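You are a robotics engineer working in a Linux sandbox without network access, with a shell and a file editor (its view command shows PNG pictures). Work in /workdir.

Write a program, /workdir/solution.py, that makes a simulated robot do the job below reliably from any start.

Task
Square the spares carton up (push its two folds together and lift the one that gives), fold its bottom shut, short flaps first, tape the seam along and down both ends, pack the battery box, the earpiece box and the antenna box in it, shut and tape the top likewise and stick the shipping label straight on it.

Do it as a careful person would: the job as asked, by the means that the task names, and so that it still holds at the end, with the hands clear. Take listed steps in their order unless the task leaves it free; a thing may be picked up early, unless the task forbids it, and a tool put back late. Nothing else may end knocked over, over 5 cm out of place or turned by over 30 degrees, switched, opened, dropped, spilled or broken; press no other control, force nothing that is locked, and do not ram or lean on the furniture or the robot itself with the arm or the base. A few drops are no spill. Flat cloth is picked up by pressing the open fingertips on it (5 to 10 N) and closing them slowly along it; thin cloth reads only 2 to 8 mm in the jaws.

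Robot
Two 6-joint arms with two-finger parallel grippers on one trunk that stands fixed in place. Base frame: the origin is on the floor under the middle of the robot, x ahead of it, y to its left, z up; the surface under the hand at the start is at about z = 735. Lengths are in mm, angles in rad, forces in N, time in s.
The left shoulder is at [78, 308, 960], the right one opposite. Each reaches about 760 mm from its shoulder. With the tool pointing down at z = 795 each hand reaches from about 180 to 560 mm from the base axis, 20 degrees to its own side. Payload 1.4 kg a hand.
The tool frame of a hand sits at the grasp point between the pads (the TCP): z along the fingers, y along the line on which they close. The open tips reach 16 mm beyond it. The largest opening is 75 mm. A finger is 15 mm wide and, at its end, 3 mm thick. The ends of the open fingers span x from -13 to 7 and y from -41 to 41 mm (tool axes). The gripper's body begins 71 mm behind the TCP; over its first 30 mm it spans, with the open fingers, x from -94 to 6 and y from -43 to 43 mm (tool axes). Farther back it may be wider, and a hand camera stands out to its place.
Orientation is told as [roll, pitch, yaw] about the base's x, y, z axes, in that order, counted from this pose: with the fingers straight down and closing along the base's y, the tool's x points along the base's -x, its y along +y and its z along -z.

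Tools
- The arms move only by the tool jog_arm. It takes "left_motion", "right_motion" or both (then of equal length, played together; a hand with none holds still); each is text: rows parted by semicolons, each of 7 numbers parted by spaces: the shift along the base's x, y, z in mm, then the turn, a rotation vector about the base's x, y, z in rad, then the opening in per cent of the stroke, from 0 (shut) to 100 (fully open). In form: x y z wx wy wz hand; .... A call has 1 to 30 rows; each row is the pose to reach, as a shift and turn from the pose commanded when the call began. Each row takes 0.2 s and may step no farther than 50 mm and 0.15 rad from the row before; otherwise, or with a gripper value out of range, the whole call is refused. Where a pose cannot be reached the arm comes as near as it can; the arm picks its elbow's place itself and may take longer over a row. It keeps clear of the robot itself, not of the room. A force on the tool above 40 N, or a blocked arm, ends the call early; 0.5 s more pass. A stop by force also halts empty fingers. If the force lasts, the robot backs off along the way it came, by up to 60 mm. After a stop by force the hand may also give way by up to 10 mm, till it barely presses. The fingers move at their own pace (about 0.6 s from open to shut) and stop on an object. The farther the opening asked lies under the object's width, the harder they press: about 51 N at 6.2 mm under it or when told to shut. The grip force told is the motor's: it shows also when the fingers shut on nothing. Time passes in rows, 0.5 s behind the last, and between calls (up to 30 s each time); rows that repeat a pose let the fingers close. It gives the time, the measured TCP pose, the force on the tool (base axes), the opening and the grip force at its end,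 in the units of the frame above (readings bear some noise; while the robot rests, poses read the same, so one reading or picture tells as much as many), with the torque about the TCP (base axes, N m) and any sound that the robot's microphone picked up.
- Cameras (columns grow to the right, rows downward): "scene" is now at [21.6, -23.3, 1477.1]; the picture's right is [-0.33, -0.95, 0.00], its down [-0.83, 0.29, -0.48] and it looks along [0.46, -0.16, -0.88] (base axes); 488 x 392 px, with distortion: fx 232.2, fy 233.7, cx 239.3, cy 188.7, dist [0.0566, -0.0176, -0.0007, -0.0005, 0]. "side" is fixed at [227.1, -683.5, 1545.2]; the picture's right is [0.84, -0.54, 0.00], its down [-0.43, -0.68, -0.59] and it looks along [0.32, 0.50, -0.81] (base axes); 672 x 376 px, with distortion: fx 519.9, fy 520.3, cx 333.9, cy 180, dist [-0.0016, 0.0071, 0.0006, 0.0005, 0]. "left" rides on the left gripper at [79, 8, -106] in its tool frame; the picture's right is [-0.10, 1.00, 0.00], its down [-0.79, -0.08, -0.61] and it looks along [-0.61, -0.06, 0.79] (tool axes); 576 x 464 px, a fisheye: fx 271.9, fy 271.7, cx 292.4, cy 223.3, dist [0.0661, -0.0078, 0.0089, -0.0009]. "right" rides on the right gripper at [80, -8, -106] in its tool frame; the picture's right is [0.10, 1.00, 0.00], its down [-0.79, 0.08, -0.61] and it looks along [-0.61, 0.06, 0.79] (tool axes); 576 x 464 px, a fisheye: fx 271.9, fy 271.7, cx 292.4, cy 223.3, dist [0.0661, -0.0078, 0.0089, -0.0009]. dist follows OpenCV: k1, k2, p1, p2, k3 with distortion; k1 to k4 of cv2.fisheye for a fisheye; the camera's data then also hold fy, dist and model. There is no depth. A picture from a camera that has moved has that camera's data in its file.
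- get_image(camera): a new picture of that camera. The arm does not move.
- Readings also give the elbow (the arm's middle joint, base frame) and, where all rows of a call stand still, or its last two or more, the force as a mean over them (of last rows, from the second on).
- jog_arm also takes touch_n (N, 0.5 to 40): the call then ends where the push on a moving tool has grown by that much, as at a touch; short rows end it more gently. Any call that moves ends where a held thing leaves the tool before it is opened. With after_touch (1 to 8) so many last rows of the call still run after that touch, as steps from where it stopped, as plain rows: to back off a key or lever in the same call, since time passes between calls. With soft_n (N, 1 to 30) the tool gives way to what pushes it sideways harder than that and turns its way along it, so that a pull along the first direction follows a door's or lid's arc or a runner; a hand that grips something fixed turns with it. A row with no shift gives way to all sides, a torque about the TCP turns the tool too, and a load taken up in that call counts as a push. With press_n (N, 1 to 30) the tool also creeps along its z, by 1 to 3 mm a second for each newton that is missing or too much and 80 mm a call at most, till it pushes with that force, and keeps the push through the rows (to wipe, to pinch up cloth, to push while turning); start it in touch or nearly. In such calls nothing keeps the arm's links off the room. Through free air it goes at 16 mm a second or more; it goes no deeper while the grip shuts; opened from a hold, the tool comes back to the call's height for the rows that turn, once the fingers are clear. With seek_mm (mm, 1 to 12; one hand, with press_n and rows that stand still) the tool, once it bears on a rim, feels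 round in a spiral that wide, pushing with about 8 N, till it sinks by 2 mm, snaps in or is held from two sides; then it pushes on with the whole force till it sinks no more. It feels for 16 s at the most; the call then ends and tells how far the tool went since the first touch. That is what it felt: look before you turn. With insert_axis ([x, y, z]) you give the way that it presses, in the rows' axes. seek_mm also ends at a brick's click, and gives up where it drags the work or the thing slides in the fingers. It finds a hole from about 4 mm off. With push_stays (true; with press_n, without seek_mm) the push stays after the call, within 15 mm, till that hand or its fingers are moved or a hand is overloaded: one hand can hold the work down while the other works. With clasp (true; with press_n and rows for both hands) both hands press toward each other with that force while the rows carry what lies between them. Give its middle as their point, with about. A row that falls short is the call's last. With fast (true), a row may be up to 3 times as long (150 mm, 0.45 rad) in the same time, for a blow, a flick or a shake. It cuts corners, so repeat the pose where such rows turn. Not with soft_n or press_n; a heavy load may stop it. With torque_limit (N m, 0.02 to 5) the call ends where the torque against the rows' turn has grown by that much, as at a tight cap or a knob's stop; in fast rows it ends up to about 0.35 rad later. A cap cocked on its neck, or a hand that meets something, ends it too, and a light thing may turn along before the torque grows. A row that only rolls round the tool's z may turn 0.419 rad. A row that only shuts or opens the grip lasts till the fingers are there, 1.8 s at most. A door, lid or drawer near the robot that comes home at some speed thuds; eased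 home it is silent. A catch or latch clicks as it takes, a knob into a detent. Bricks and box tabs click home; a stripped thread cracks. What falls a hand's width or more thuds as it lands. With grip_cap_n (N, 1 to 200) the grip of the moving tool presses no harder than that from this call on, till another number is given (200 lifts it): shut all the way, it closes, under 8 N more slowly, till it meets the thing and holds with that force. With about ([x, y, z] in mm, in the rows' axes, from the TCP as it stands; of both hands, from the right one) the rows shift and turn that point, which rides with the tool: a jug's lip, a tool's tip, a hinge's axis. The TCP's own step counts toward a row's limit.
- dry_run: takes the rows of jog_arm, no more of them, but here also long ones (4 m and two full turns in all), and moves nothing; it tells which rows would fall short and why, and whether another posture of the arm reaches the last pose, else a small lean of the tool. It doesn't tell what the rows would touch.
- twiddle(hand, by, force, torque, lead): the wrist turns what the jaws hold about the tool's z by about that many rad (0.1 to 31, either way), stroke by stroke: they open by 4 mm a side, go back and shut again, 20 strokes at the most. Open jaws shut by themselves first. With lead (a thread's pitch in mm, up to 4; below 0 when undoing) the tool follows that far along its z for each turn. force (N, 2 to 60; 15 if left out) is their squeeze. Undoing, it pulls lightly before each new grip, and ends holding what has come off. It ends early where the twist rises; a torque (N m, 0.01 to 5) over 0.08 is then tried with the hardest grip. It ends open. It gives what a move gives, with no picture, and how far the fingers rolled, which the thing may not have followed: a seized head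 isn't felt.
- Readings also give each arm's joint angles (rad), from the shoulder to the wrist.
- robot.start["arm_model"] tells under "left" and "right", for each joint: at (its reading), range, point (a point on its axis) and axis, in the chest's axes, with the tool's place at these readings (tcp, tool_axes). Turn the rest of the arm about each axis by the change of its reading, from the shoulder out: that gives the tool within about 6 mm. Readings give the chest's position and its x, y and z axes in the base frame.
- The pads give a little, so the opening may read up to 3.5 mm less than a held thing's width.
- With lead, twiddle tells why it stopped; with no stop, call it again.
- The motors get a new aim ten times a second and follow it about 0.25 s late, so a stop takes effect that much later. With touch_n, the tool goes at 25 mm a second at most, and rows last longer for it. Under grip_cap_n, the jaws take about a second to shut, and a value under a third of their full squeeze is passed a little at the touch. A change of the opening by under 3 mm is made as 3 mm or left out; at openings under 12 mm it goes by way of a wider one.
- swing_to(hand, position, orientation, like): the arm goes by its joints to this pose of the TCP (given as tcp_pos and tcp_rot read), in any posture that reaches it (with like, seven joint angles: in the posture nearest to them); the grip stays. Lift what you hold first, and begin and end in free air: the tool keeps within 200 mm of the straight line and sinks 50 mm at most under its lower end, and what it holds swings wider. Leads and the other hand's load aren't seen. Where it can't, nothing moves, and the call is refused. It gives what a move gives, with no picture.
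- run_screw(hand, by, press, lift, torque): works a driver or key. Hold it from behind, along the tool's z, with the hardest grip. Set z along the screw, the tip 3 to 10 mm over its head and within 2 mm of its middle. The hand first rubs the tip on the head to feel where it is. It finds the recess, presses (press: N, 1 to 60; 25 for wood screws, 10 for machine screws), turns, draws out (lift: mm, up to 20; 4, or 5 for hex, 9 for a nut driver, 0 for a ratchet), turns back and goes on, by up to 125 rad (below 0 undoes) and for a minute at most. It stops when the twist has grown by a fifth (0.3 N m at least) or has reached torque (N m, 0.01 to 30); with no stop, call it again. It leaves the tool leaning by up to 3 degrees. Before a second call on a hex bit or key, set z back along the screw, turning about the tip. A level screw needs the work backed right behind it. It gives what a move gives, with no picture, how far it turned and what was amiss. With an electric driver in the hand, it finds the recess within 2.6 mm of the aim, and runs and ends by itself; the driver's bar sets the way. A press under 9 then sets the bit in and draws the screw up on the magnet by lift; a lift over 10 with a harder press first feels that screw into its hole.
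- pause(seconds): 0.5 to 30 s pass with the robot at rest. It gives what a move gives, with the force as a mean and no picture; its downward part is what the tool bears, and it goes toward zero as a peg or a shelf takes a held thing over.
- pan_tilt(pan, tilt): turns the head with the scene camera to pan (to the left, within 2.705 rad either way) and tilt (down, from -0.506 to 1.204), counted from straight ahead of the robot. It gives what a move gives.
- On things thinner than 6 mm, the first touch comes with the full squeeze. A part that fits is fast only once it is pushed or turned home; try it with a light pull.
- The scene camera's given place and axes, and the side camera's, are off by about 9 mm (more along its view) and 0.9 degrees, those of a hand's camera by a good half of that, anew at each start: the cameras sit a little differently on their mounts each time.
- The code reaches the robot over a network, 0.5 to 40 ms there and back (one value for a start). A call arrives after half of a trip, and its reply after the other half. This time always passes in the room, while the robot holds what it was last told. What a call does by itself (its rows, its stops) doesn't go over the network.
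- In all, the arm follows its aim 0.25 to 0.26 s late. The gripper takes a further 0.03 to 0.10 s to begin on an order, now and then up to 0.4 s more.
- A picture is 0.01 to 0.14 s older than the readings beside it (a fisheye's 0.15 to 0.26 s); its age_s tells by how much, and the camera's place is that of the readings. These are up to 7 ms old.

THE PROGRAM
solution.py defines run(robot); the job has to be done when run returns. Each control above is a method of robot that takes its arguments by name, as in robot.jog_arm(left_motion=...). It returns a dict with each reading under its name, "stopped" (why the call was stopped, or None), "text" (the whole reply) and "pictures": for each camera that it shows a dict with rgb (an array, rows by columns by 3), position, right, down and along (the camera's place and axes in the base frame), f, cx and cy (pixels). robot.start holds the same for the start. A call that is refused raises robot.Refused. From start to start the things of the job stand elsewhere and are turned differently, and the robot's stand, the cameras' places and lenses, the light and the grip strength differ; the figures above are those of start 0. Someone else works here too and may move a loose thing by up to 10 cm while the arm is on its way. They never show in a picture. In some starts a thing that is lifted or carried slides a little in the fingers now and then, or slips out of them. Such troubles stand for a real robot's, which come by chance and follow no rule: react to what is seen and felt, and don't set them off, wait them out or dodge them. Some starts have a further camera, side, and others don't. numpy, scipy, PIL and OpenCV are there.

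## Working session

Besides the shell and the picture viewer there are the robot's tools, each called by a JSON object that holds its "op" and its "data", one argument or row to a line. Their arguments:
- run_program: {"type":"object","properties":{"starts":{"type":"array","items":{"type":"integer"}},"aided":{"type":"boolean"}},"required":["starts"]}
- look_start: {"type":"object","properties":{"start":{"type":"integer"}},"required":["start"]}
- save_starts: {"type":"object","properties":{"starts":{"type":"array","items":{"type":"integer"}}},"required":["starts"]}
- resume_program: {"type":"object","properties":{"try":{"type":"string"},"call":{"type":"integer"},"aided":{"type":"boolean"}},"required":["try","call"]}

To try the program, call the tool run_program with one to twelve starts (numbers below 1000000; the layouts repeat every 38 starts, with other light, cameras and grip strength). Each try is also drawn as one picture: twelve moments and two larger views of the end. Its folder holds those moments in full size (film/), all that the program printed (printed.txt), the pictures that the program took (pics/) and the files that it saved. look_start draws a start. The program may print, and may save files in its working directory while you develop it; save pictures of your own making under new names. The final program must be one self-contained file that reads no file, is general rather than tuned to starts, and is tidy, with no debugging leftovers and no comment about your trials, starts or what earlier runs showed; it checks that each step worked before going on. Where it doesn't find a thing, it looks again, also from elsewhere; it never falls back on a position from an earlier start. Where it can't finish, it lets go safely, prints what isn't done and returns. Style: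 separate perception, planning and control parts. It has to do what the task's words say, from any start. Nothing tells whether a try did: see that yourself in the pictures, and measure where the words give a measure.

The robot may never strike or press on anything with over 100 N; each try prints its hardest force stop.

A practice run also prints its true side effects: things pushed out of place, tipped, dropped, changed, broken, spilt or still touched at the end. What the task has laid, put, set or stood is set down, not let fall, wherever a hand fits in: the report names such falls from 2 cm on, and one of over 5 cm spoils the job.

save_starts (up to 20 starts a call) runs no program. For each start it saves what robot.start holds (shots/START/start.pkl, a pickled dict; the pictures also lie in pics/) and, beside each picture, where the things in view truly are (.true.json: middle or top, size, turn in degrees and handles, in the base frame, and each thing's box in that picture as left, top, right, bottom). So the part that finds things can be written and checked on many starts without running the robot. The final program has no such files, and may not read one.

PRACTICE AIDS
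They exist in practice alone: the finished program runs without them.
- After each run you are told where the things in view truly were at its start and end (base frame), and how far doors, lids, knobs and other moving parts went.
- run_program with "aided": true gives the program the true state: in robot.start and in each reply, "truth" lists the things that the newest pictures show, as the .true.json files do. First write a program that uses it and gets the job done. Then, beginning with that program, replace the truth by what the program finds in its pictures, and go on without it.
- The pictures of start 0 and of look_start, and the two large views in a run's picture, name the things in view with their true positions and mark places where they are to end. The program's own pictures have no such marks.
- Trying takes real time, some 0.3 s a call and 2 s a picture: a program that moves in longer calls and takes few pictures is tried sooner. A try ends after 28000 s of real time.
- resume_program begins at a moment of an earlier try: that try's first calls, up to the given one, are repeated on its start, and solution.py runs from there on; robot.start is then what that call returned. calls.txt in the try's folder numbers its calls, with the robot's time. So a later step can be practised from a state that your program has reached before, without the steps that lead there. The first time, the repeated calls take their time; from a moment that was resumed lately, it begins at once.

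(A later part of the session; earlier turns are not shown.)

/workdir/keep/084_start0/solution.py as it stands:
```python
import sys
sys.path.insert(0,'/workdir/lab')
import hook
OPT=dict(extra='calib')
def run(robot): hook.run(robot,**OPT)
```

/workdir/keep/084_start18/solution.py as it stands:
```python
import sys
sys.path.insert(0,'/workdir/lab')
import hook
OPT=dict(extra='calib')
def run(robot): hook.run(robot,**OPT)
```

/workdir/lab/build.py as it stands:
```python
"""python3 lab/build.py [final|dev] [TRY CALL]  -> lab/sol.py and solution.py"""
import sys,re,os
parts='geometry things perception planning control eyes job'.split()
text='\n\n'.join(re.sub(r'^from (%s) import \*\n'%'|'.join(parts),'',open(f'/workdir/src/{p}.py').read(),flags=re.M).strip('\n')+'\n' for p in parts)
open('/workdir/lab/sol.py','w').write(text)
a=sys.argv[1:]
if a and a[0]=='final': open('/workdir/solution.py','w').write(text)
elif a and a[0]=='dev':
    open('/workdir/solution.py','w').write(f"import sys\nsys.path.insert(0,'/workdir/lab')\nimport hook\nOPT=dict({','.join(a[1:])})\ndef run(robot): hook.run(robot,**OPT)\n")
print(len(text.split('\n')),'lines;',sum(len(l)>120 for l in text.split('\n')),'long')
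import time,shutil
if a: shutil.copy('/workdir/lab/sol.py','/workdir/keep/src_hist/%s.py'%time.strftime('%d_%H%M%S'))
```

```bash
cd /workdir && python3 lab/build.py dev && cat solution.py && wc -l src/*.py && cat src/job.py
```

```text
2656 lines; 23 long
import sys
sys.path.insert(0,'/workdir/lab')
import hook
OPT=dict()
def run(robot): hook.run(robot,**OPT)
   189 src/control.py
    78 src/eyes.py
   243 src/geometry.py
   698 src/job.py
   506 src/perception.py
   704 src/planning.py
   238 src/things.py
  2656 total
from eyes import *

# ======================================================================================================================
# The steps of the job
# ======================================================================================================================

FINGERTIPS = Load(TIP * EZ)
BOX_SQUEEZE = 12.0


def workable(way, what):
    if way.score <= 0:
        raise Failed(f'the {way.hand} arm has no room to {what}')
    return way


class Job:
    """Each step looks first, and returns True if it finds its work done; else it does the next part of that work."""

    def __init__(self, robot):
        self.arms = Arms(robot)
        self.eyes = Eyes(robot, self.arms)
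        self.things = self.arms.things
        self.layout = self.grip = self.grasp = self.gun_spot = None
        self.unfolded, self.springy, self.packed = set(), set(), []

    def plan(self):
        """What is to be done, the step that does it, and how many turns it may take."""
        return [('look the table over', self.survey, 4),
                ('move the tape gun aside', lambda: self.move_gun(self.layout.aside), 6),
                ('square the carton up', self.square_up, 18),
                ('stand the carton on end', self.stand_up, 5),
                ('fold the bottom shut', lambda: self.fold_shut(self.layout.standing), 18),
                ('tape the bottom', self.tape, 5),
                ('turn the carton over', self.turn_over, 9),
                ('pack the boxes', self.pack, 14),
                ('fold the top shut', lambda: self.fold_shut(self.layout.packing), 18),
                ('tape the top', self.tape, 5),
                ('stick the label on', self.label, 5),
                ('put the tape gun back', lambda: self.move_gun(self.layout.back), 5)]

    def repeat(self, step, turns):
        for _ in range(turns):
            try:
                if step():
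                    return True
            except Failed as trouble:
                print(f'Trouble: {trouble}.')
                self.let_go()
        return False

    def let_go(self):
        """Sets the gun down if it is held, and frees both hands."""
        for part in (self.put_gun_back, lambda: self.arms.let_go('left'), lambda: self.arms.let_go('right')):
            try:
                part()
            except Failed as trouble:
                print(f'Trouble: {trouble}.')

    @property
    def carton(self):
        return self.things['carton']

    @property
    def table(self):
        return self.things['table']

    def around(self, hand, *without):
        """What a hand that works alone has to keep clear of."""
        return self.arms.obstacles(*without) + [self.arms.balls([OTHER[hand]], 15)]

    # Looking ----------------------------------------------------------------------------------------------------------

    def survey(self):
        if 'scene' not in self.eyes.mounts:
            self.eyes.calibrate_head()
        table = self.eyes.find('table', find_table)
        leaflet = self.eyes.search(lambda picture: find_leaflet(picture, table))
        if leaflet:
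            self.things['leaflet'] = leaflet
        self.see_feeder()
        for hand in HANDS:
            if hand not in self.eyes.mounts:
                self.eyes.calibrate_arm(hand, self.see_flat)
        fixed = self.arms.obstacles('table', 'gun', 'carton', *BOX_SIZES)
        self.layout = Layout(table, fixed, self.see_gun(), self.see_flat())
        self.see_boxes()
        return True

    def see_feeder(self):
        guess = Feeder(self.table.x + 350, self.table.y - 170, 0)
        return self.eyes.find('feeder', lambda picture: find_feeder(picture, guess, 200, self.table))

    def see_gun(self):
        guess = Gun(self.table.x + 210, self.table.y - 820, 0)
        return self.eyes.find('gun', lambda picture: find_gun(picture, guess, 200, range(-48, 97, 8), self.table))

    def see_flat(self):
        guess = Tube(self.table.x + 190, self.table.y - 430, -90)
        return self.eyes.find('carton', lambda picture: find_flat(picture, guess, 200, range(-180, 0, 6), self.table))

    def see_box(self, name):
        guess = Box(self.table.x + 190, self.table.y - 190, 0, name)
        return self.eyes.find(name, lambda picture: find_box(picture, guess, 300, self.table))

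    def see_boxes(self):
        return [self.see_box(name) for name in BOX_SIZES if name not in self.packed]

    def see_carton(self, *guesses, reach=120, turn=20, hands=HANDS):
        """The carton in the likeliest of these states, each given with its doubts."""
        return self.eyes.find('carton', lambda picture: find_likeliest(picture, guesses, reach, turn, self.table), hands)

    def see_lying(self):
        tube = self.carton
        return self.see_carton(*[(replace(tube, angle=angle), {'angle': np.maximum(angle + vec(-10, 0, 10), 2)})
                                 for angle in ((2, 30, 60, 90) if tube.angle > 10 else (2,))])

    def see_standing(self):
        doubts = {side: range(-15, 106, 10) for side in self.unfolded}
        self.unfolded = set()
        return self.see_carton((self.carton, doubts))

    # Moving things on the table ---------------------------------------------------------------------------------------

    def drag(self, ways, name, force):
        """The hands bear on a thing with their fingertips and take it along."""
        def aims(stations, down, onward=0.0):
            return {hand: [way.aim(i, 0, onward * unit(way.tip(i) - way.tip(i - 1) + 1e-6) - down * EZ) for i in stations]
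                    for hand, way in ways.items()}

        for hand, way in ways.items():
            self.arms.loads[hand] = FINGERTIPS
            self.arms.travel(hand, workable(way, f'drag the {name}').aim(0, 0))
        self.eyes.confirm(name, hand if len(ways) == 1 else None)
        last = len(way.p) - 1
        self.arms.go(step=8, **aims([1], 0))
        self.arms.go(rise=2.5, **aims([1, 1], force))
        level = self.arms.point(hand)[2]
        for i in range(2, last):
            self.arms.go(step=10, turn=0.05, **aims([i], force, 0.45 * force + 0.2))
            if self.arms.point(hand)[2] < level - 15:
                raise Failed(f'the fingertips slipped off the {name}')
        self.arms.go(step=15, **aims([last - 1, last], 0))
        self.arms.loads.update(dict.fromkeys(ways, Load()))

    def drag_carton(self, spot):
        self.drag(shut_dragging_ways(self.carton, spot, self.arms.obstacles('carton')), 'carton', 5)
        self.things['carton'] = self.carton.put(spot)

    def park_box(self, keep_out):
        """Drags one box out of the way or into reach; False if none needs it."""
        boxes = self.see_boxes()
        moves = parking_moves(boxes, keep_out, self.arms.obstacles('table', *BOX_SIZES), self.table)
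        if moves:
            box, goal = moves[0]
            self.drag({'left': box_dragging_way(box, goal, self.around('left', box.name))}, box.name, 4)
        return bool(moves)

    def pinch(self, way):
        """The left hand comes down over an upright flap and shuts on it."""
        self.arms.travel('left', way.aim(0, 60))
        self.arms.go(step=15, left=way.aim(1))
        self.arms.jaws('left', 30, 10, 0, 0, 0)
        self.check_pinch()

    def check_pinch(self):
        if not 1 < self.arms.width('left') < 7:
            raise Failed('the flap is not between the fingers')

    def unpinch(self):
        self.arms.go(left=[Aim(push=ZERO)] + [Aim(grip=grip) for grip in (15, 30, 45, 60)])
        aim = self.arms.aims['left']
        self.arms.go(step=15, left=Aim(aim.p - 45 * aim.R[:, 2] + 15 * EZ))

    def tow(self, spot):
        way = workable(towing_way(self.carton, spot, self.around('left', 'carton')), 'tow the carton')
        self.pinch(way)
        self.things['carton'] = self.carton.put(spot)
        self.arms.go(step=10, turn=0.04, left=[way.aim(i, push=0.8 * EZ) for i in (2, 3)])
        self.unpinch()

    # The tape gun -----------------------------------------------------------------------------------------------------

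    def take_gun(self, way):
        gun = self.things['gun']
        self.arms.travel('right', workable(way, 'take the tape gun').aim(0, 60))
        self.eyes.confirm('gun', 'right')
        self.arms.go(step=15, right=way.aim(1))
        self.arms.go(cap=200, right=[Aim(grip=grip) for grip in (40, 30, 0, 0, 0)])
        self.check_gun()
        self.grip, self.grasp, self.gun_spot = gun.local(way.p[1]), gun.R.T @ way.R[1], self.things.pop('gun')
        self.arms.loads['right'] = Load((Gun.ROLLER - self.grip) @ self.grasp, (Gun.BALANCE - self.grip) @ self.grasp,
                                        Gun.WEIGHT, gun_balls(self.grasp, self.grip))
        self.arms.go(step=10, right=Aim(way.p[1] + 25 * EZ))
        self.check_gun()

    def check_gun(self):
        if not 17 < self.arms.width('right') < 27:
            raise Failed("the tape gun's handle is not between the fingers")

    def put_gun(self, spot):
        p, R = spot.world(self.grip), spot.R @ self.grasp
        self.arms.go(turn=0.08, right=Aim(p + 25 * EZ, R))
        self.arms.go(step=8, right=Aim(p))
        self.arms.loads['right'], self.things['gun'], self.grasp = Load(), spot, None
        self.arms.go(right=[Aim(), Aim(), Aim(grip=30), Aim(grip=45), Aim(grip=60), Aim(), Aim(p + 55 * EZ)])

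    def put_gun_back(self):
        if self.grasp is not None and self.arms.width('right') < 10:
            self.grasp = None
        if self.grasp is not None:
            spot = self.gun_spot
            self.arms.go(right=[Aim(push=ZERO), Aim(self.arms.aims['right'].p + 20 * EZ)])
            self.arms.travel('right', Aim(spot.world(self.grip) + 55 * EZ, spot.R @ self.grasp))
            self.put_gun(spot)

    def move_gun(self, spot, leeway=18):
        gun, obstacles = self.see_gun(), self.around('right', 'gun')
        if gun.near(spot, leeway, leeway / 2):
            return True
        way = gun_moving_way(gun, spot, obstacles)
        if way.score < 0.1 and gun.yaw > -10 and gun_moving_way(gun, gun, obstacles).score < 0.1:
            return self.drag({'right': gun_nudging_way(gun, obstacles)}, 'gun', 0)
        self.take_gun(way)
        self.put_gun(spot)

    # Squaring the carton up -------------------------------------------------------------------------------------------

    def square_up(self):
        tube = self.see_lying()
        if tube.angle > 84:
            return True
        if tube.angle < 10:
            if self.park_box(self.layout.keep_out(tube)):
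                return False
            if not self.layout.suits(tube):
                stop = self.layout.next_stop(tube)
                self.drag(flat_dragging_ways(tube, stop, self.arms.obstacles('carton')), 'carton', 5)
                self.things['carton'] = tube.put(stop)
                return False
        for way in squaring_ways(tube, self.arms.obstacles('carton')):
            workable(way, 'square the carton up')
        self.raise_wall(tube)
        self.overfold(tube)

    def raise_wall(self, tube):
        """Pushes the two folds together and lifts the one that gives."""
        arms, rows = self.arms, [row for row in RAISING if row[0] > min(tube.angle, 85) - 4]
        angle, force, lag, lean = rows[0]
        arms.travel('left', backing_aim(tube, 25, 60))
        arms.travel('right', raising_aim(tube, angle, 25, lag - 60, lean))
        self.eyes.confirm('carton')
        self.things['carton'] = replace(tube, angle=92)
        for out, push, down in ((18, 0, 3), (2, 3, 3), (2, 0.3 * force, 6), (2, 0.6 * force, 7)):
            arms.go(step=8, rise=2, left=backing_aim(tube, out, 0, push=push * tube.a - down * EZ),
                    right=raising_aim(tube, angle, out, lag + 3, lean, -push * tube.a - 2 * EZ * (angle < 10)))
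            self.check_folds(tube, angle)
        for angle, force, lag, lean in rows:
            arms.go(step=4 if angle < 12 else 10, rise=2.5, left=Aim(push=force * tube.a - (3 + force / 6) * EZ),
                    right=raising_aim(tube, angle, 2 + 0.4 * lag, lag, lean, -force * tube.a))
            self.check_folds(tube, angle)

    def check_folds(self, tube, angle):
        left, right = (tube.local(self.arms.point(hand))[0] for hand in HANDS)
        if right - left < 2 * Tube.HALF_FLOOR + Tube.WALL * cos(angle) - 45:
            raise Failed('a fingertip slipped off its fold')

    def overfold(self, tube):
        """Holds the wall far beyond square for a while, so that it springs back to square."""
        arms = self.arms
        arms.go(turn=0.07, left=backing_aim(tube, 3, 3, 1.5, 2 * tube.a - 3 * EZ))
        arms.go(step=10, right=[overfolding_aim(tube, angle, 2) for angle in (100, 110, 118)] + [overfolding_aim(tube, 120, 1, 3)])
        arms.pause(20)
        p = arms.aims['left'].p
        arms.go(step=15, left=[Aim(push=ZERO), Aim(p - 40 * tube.a + 30 * EZ), Aim(p - 120 * tube.a + 200 * EZ)])
        arms.go(step=10, right=overfolding_aim(tube, 137, 1, 3))
        arms.pause(25)
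        arms.go(step=10, right=[overfolding_aim(tube, angle) for angle in range(130, 60, -10)])
        arms.go(right=Aim(arms.aims['right'].p + 30 * tube.a + 50 * EZ))

    def stand_up(self):
        """Pinches the upper bottom flap, and stands the carton on its top flaps."""
        arms, spot = self.arms, self.layout.standing
        if isinstance(self.carton, Tube):
            self.see_lying()
        else:
            self.see_carton((self.carton, {}), (self.layout.flat.toward(spot, 0.5), {'angle': (80, 90, 100)}), turn=30)
        if isinstance(self.carton, Carton):
            return True
        tube, obstacles = self.carton, self.around('left', 'carton')
        spot = choose(around(spot, (-20, 0, 20), range(-60, 31, 30), (-15, 0, 10)), lambda carton: (
            room([carton], arms.obstacles('carton', 'table')) / 20, tipping_way(tube, carton, obstacles).score + 0.3))
        way = tipping_way(tube, spot, obstacles)
        if way.score <= 0:
            return self.drag({'right': tube_nudging_way(tube, self.around('right', 'carton'))}, 'carton', 0)
        arms.travel('left', way.aim(0, 70))
        arms.go(step=15, left=[way.aim(1)] + [Aim(grip=25)] * 3)
        self.things['carton'] = spot
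        arms.go(left=[Aim(*between((way.p[1], way.R[1]), (way.p[2], way.R[2]), share), grip)
                      for share, grip in ((0.25, 18), (0.5, 12), (0.75, 6), (1, 0), (1, 0), (1, 0))])
        self.check_pinch()
        arms.go(step=12, turn=0.05, left=[way.aim(i, push=row[4] * EZ) for i, row in enumerate(TIPPING[1:], 3)])
        arms.go(step=15, left=[Aim(grip=grip, push=ZERO) for grip in (8, 16, 24, 32, 40)] + [way.aim(-1)])
< truncated lines 319-422 >
...im(self.arms.aims['right'].p + 60 * EZ))
        self.check_gun()
        self.hold_seam()
        Taping(self).run()
        self.put_gun_back()

    def is_taped(self):
        """The head sees the seam and the left end; the right hand has to look at the right end."""
        carton, picture, edge = self.carton, self.eyes.picture(), HALF_LONG - 8
        if (taped_share(picture, carton, (-edge, 0, 4), (edge, 0, 4)) < 0.94
                or taped_share(picture, carton, (-HALF_LONG, 0, -6), (-HALF_LONG, 0, -38)) < 0.85):
            return False
        way = looking_way('right', carton.at(HALF_LONG, 0, -25), carton.a, self.around('right'))
        self.arms.travel('right', workable(way, 'look at the tape').aim(0, 100))
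        picture = self.eyes.hand_picture('right')
        return taped_share(picture, find_again(picture, carton) or carton, (HALF_LONG, 0, -6), (HALF_LONG, 0, -38)) > 0.85

    def hold_seam(self):
        way = workable(seam_holding_way(self.carton, self.arms.obstacles('carton')), 'hold the long flaps')
        self.arms.travel('left', way.aim(0, 100))
        self.eyes.confirm('carton')
        self.unfolded.update(LONG_FLAPS)
        self.arms.go(step=12, left=[way.aim(1, push=-3 * EZ), way.aim(2, push=-8 * EZ)])
        if self.arms.point('left')[2] > self.carton.rim - 15:
            self.arms.go(left=Aim(push=-25 * EZ))
        if not -15 < self.arms.point('left')[2] - self.carton.rim < 30:
            raise Failed('the long flaps are not held flat')
        self.things['carton'], self.unfolded = self.carton.shut(), set()

    # Turning the carton over ------------------------------------------------------------------------------------------

    def turn_over(self):
        upright, spot, first = self.layout.packing, self.layout.rolling, 0
        carton = self.see_carton((spot.put(self.carton), {}), turn=25)
        roll = find_roll(self.eyes.picture(), carton)
        if roll == 180:
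            self.things['carton'] = upright.put(carton)
            return True
        if roll == 90:
            first, carton = ON_SIDE, replace(carton, rim=TABLE + 2 * HALF_WIDE - 4)
            spot = Carton(*rolling_blocks(spot, upright)[first].middle[:2], upright.yaw)
            upright = Carton(*carton.world(spot.local(upright.origin))[:2], carton.yaw)
        if carton.near(spot, 22, 8):
            self.roll(rolling_blocks(carton, upright)[first:], [row[4] for row in ROLLING[first:]])
        else:
            self.things['carton'] = carton
            self.drag_carton(spot)
            self.things['carton'] = replace(self.carton, rim=RIM_BOTTOM_UP)

    def roll(self, blocks, downs):
        """Clasps the end walls near an upper edge, and rolls the carton over backward between the fingers."""
        def aims(stations, force):
            return {hand: [way.aim(i, 0, TOWARD_MIDDLE[hand] * force * blocks[i].R[:, 0] - downs[i] * EZ)
                           for i in stations] for hand, way in ways.items()}

        def apart(i, out, up):
            return {hand: Aim(way.p[i] - TOWARD_MIDDLE[hand] * out * blocks[i].R[:, 0] + up * EZ, way.R[i], 0, ZERO)
                    for hand, way in ways.items()}

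        arms, obstacles = self.arms, self.arms.obstacles('carton')
        ways = {hand: workable(clasping_way(hand, blocks, obstacles), 'turn the carton over') for hand in HANDS}
        for hand, aim in apart(0, 25, 0).items():
            arms.loads[hand] = Load(13 * EZ)
            arms.travel(hand, aim)
        arms.go(step=8, rise=2.5, **{hand: aims([0], 0)[hand] + aims([0], 10)[hand] for hand in HANDS})
        for last in range(1, len(blocks)):
            if min(abs(arms.force(hand) @ blocks[last - 1].R[:, 0]) for hand in HANDS) < 2.5:
                raise Failed('the carton slipped out of the clasp')
            arms.go(step=12, turn=0.05, **aims([last], 10))
        arms.go(**aims([last], 0))
        arms.go(step=15, **apart(last, 30, 20))
        arms.loads.update(dict.fromkeys(HANDS, Load()))
        self.things['carton'] = self.layout.packing

    # Packing ----------------------------------------------------------------------------------------------------------

    def pack(self):
        waiting = [name for name in BOX_SIZES if name not in self.packed]
        if not waiting:
            return True
        carton, box = self.see_standing(), self.see_boxes()[0]
        if packing_way(carton, self.arms.obstacles('carton')).score < 0.15 and not carton.near(self.layout.packing, 12, 4):
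            return self.tow(self.layout.packing)
        way = grasping_way(box, self.around('left', box.name))
        if way.score < 0.05 and self.park_box([carton.body()]):
            return False
        self.take_box(box, workable(way, f'take the {box.name}'))
        self.put_box(box, carton)
        self.look_inside()

    def take_box(self, box, way):
        arms, (length, width, height) = self.arms, box.size
        arms.travel('left', way.aim(0, min(100, (width + 26) / STROKE)))
        self.eyes.confirm(box.name, 'left')
        arms.go(step=12, left=way.aim(1))
        arms.jaws('left', *[0] * 8, cap=BOX_SQUEEZE)
        self.check_box(box)
        middles = box.world(grid((15 - length / 2, 0, length / 2 - 15), [0], [height / 2]).T)
        arms.loads['left'] = Load(balls=np.c_[(middles - way.p[1]) @ way.R[1], [width / 2 + 3] * 3])
        del self.things[box.name]
        arms.go(step=15, left=way.aim(0))
        self.check_box(box)

    def check_box(self, box):
        if abs(self.arms.width('left') - box.size[1]) > 10:
            raise Failed(f'the {box.name} is not between the fingers')

    def put_box(self, box, carton):
        """Sets a box on the floor and, gripped anew at its end, draws it to the middle, clear of the short flaps."""
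        def aims(*stations):
            return [packing_aim(carton, NEAREST + along, *rest) for along, *rest in stations]

        arms, (length, width, _), lane = self.arms, box.size, LANES[box.name]
        arms.travel('left', *aims((3, 0, 965)))
        self.check_box(box)
        arms.go(step=15, left=aims((3, 0, 880), (3, 0, 800)))
        for lane in lane + vec(0, 9, -9):
            arms.go(step=8, left=aims((0, lane, 795, None, ZERO), (0, lane, 760), (0, lane, 753, None, -1.5 * EZ)))
            if arms.point('left')[2] < 768:
                break
        arms.loads['left'], loose = Load(), [Aim(grip=(width + 9) / STROKE)] * 4
        back = min(13, NEAREST + FROM_END - length / 2)
        arms.go(step=6, left=loose + aims((back + 2, lane, 757, None, ZERO)) + [Aim()] * 2 + [Aim(grip=0)] * 5
                + aims((-2, lane, 759)) + [Aim()] * 2 + loose)
        arms.go(step=12, cap=200, left=aims((0, lane, 800)))
        if len(self.packed) == 1:
            arms.go(step=8, left=[Aim(grip=0)] * 3 + aims((-4, 0, 795), (-4, 0, 757)))
            arms.jaws('left', 15, 30, 45, 60, 72, 72, 50, 40)
            arms.go(step=12, left=aims((-4, 0, 800)))
        arms.go(step=18, left=aims((3, 0, 805), (3, 0, 965)))

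    def look_inside(self):
        way = looking_way('left', self.carton.at(0, 0, -75), EZ, self.around('left'), 320)
        self.arms.travel('left', workable(way, 'look into the carton').aim(0, 100))
        picture = self.eyes.hand_picture('left')
        self.packed = [name for name in BOX_SIZES if is_inside(picture, self.carton, name)]

    # Labelling --------------------------------------------------------------------------------------------------------

    def label(self):
        carton = self.see_carton((self.carton, {}))
        label = find_label(self.eyes.picture(), carton)
        if label:
            self.press_label(label)
            return True
        feeder = self.see_feeder()
        peeling, laying = labelling_ways(feeder, carton, self.arms.obstacles('feeder', 'carton'))
        arms = self.arms
        arms.travel('left', workable(peeling, 'take the label').aim(0, 30))
        arms.go(step=8, cap=200, left=[peeling.aim(1), peeling.aim(2)] + [Aim(grip=grip) for grip in (15, 8, 0, 0, 0)])
        arms.go(step=8, left=[peeling.aim(i) for i in range(3, len(PEELING))])
        self.eyes.hand_picture('left')
        arms.loads['left'] = Load(balls=vec((0, 0, 50, 45), (0, 0, 85, 45)))
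        arms.travel('left', workable(laying, 'lay the label').aim(0), step=30, turn=0.1)
        arms.go(step=5, left=[laying.aim(i) for i in range(1, 6)])
        arms.loads['left'] = Load()
        way = self.dab(carton.at(35, LABEL_LANE, 4))
        arms.go(step=4, left=[laying.aim(6, 14)] * 4 + [laying.aim(7), laying.aim(8)])
        arms.go(step=15, right=[Aim(push=ZERO), way.aim(-1)])

    def dab(self, point):
        """The right fingertips come down on a point and press on it."""
        way = workable(pressing_way('right', point[None], self.around('right', 'carton')), 'press the label')
        self.arms.travel('right', way.aim(0, 0))
        self.arms.go(step=8, right=[way.aim(1), way.aim(1, push=-8 * EZ), Aim()])
        return way

    def press_label(self, label):
        points = label.world(grid((46, 23, 0, -23, -46), [0], [label.z - TABLE]).T)
        way = workable(pressing_way('right', points, self.around('right', 'carton')), 'press the label')
        self.arms.travel('right', way.aim(0, 0))
        for i in range(1, len(points) + 1):
            above = Aim(way.p[i] + 14 * EZ, way.R[i], 0, ZERO)
            self.arms.go(step=10, right=[above, way.aim(i), way.aim(i, push=-8 * EZ), Aim(), Aim(push=ZERO), above])
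        self.arms.go(right=way.aim(-1))


class Taping:
    """One run of the gun: up the right end, along the seam and down the left end, where the blade cuts the tape.

    A station is the roller's place along the seam and above the rim, the gun's lean, and its push along a and down.
    """
    WALL, TOP = HALF_LONG + ROLLER_RADIUS, 4 + ROLLER_RADIUS

    def __init__(self, job):
        self.job, self.arms, self.carton, self.grasp, self.lead = job, job.arms, job.carton, job.grasp, ZERO
        self.low = -56 if job.carton.rim == RIM_BOTTOM_UP else -44

    @staticmethod
    def place(along, up, lean, push=0.0, down=0.0):
        """Where the roller is to be read: under a push, the wrist bends aside by more than its motors tell."""
        return vec(along, -0.5 * push, up)

    def aim(self, along, up, lean, push=0.0, down=0.0):
        along, across, up = self.place(along, up, lean, push) + self.lead
        return roller_aim(self.carton, self.grasp, along, up, lean, across, push * self.carton.a - down * EZ)

    def roller(self):
        return self.carton.local(self.arms.point('right', (Gun.ROLLER - Gun.GRIP) @ self.grasp))

    def move(self, *stations, step=8):
        """Goes through stations and tells what was heard. The next move makes up for the roller's drift."""
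        self.arms.sounds = ''
        self.arms.go(step=step, turn=0.05, rise=2.5, right=[self.aim(*station) for station in stations])
        self.job.check_gun()
        free = np.abs(self.arms.aims['right'].push @ self.carton.R) < 2
        self.lead = np.clip(self.lead + 0.6 * free * (self.place(*stations[-1]) - self.roller()), -25, 25)
        return self.arms.sounds

    def sight(self):
        """Finds how far the roller really is to the side of the seam, as the gun sags in the fingers."""
        self.arms.travel('right', self.aim(90, 45, 14))
        self.job.check_gun()
        self.see_seam()
        (p, R), expected, across = self.arms.pose('right'), self.carton.world(self.roller()), self.carton.b
        seen = self.job.eyes.search(lambda picture: find_roller(picture, expected, R @ self.grasp.T), hands=())
        if seen is None:
            raise Failed('the roller was not found')
        seen = expected + (seen - expected) @ across * across
        self.grasp = self.grasp @ Rotation.align_vectors([(expected - p) @ R], [(seen - p) @ R])[0].as_matrix()

    def see_seam(self):
        self.carton = self.carton.put(find_again(self.job.eyes.picture(), self.job.carton.put(self.carton)) or self.carton)

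    def settle(self, *stations):
        """Goes through stations and stays at the last till the roller is on the seam, as the carton may give way."""
        self.move(*stations)
        for _ in range(3):
            self.see_seam()
            if abs((self.place(*stations[-1]) - self.roller())[1]) < 5:
                break
            self.move(stations[-1])
        if norm(self.place(*stations[-1]) - self.roller()) > 45:
            raise Failed('the roller does not bear on the carton')

    def climb(self):
        wall, low = self.WALL, self.low - 4
        self.move((wall + 30, 45, 14), (wall + 25, low, 14), step=20)
        self.move((wall + 16, low, 14))
        self.settle((wall + 3, low, 14), (wall, low + 2, 14, -7))
        for up in (-32, -10):
            self.settle((wall, up, 15, -7))
        self.move((wall, -10, 16), (wall + 3, 20, 20), (HALF_LONG - 8, 22, 24), (HALF_LONG - 8, self.TOP, 26, 0, 3))
        self.carton = replace(self.carton, rim=self.carton.rim + np.clip(self.roller()[2] - self.TOP, -18, 10))
        self.settle((HALF_LONG - 10, self.TOP, 26, 0, 7))

    def cross(self, *places):
        for along in places:
            self.move((along, self.TOP, np.interp(along, (-100, 50, 115), (42, 35, 26)), -0.5, 7.5))

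    def descend(self):
        wall = -self.WALL
        for along in (-112, -128, -140, -152):
            self.move((along, self.TOP, 42, 0, 6.5))
            if self.roller()[2] < -3:
                break
        self.lead = ZERO
        self.move((wall - 6, -18, 43))
        self.move((wall - 3, -18, 43))
        self.move((wall, -20, 43, 6.5, 1.5))
        self.move((wall, -34, 44, 6.5, 1))
        self.move((wall, self.low + 4, 44, 6.5, 1))
        for lean in range(41, 25, -3):
            if 'snap' in self.move((wall, self.low + 4, lean, 6.5, 1)):
                break
        self.move((wall, self.low + 4, lean), (wall - 35, self.low + 8, 35), (wall - 35, 50, 35), step=15)

    def run(self):
        arms, a, b = self.arms, self.carton.a, self.carton.b
        way = workable(side_holding_way(self.carton, arms.obstacles('carton')), 'hold the carton')
        self.sight()
        self.climb()
        self.cross(90, 50)
        p = arms.aims['left'].p
        arms.go(left=[Aim(p - 20 * a, push=ZERO), Aim(p + 25 * EZ - 80 * a + 30 * b)])
        arms.travel('left', Aim(way.p[2] + 60 * EZ + 90 * b - 40 * a, way.R[2], 0))
        self.see_seam()
        self.cross(10, -35, -80)
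        arms.go(left=[Aim(way.p[2] + 40 * EZ + 30 * b), way.aim(2), way.aim(2, push=-22 * EZ)])
        self.descend()
        arms.go(left=[Aim(push=ZERO), Aim(way.p[2] + 30 * EZ + 40 * b)])
        arms.rest(['left'])


def run(robot):
    job = Job(robot)
    plan = job.plan()
    while plan and job.repeat(*plan[0][1:]):
        plan.pop(0)
    if plan:
        print('Not done:', '; '.join(what for what, _, _ in plan))
    job.repeat(lambda: job.arms.rest() or True, 2)
```

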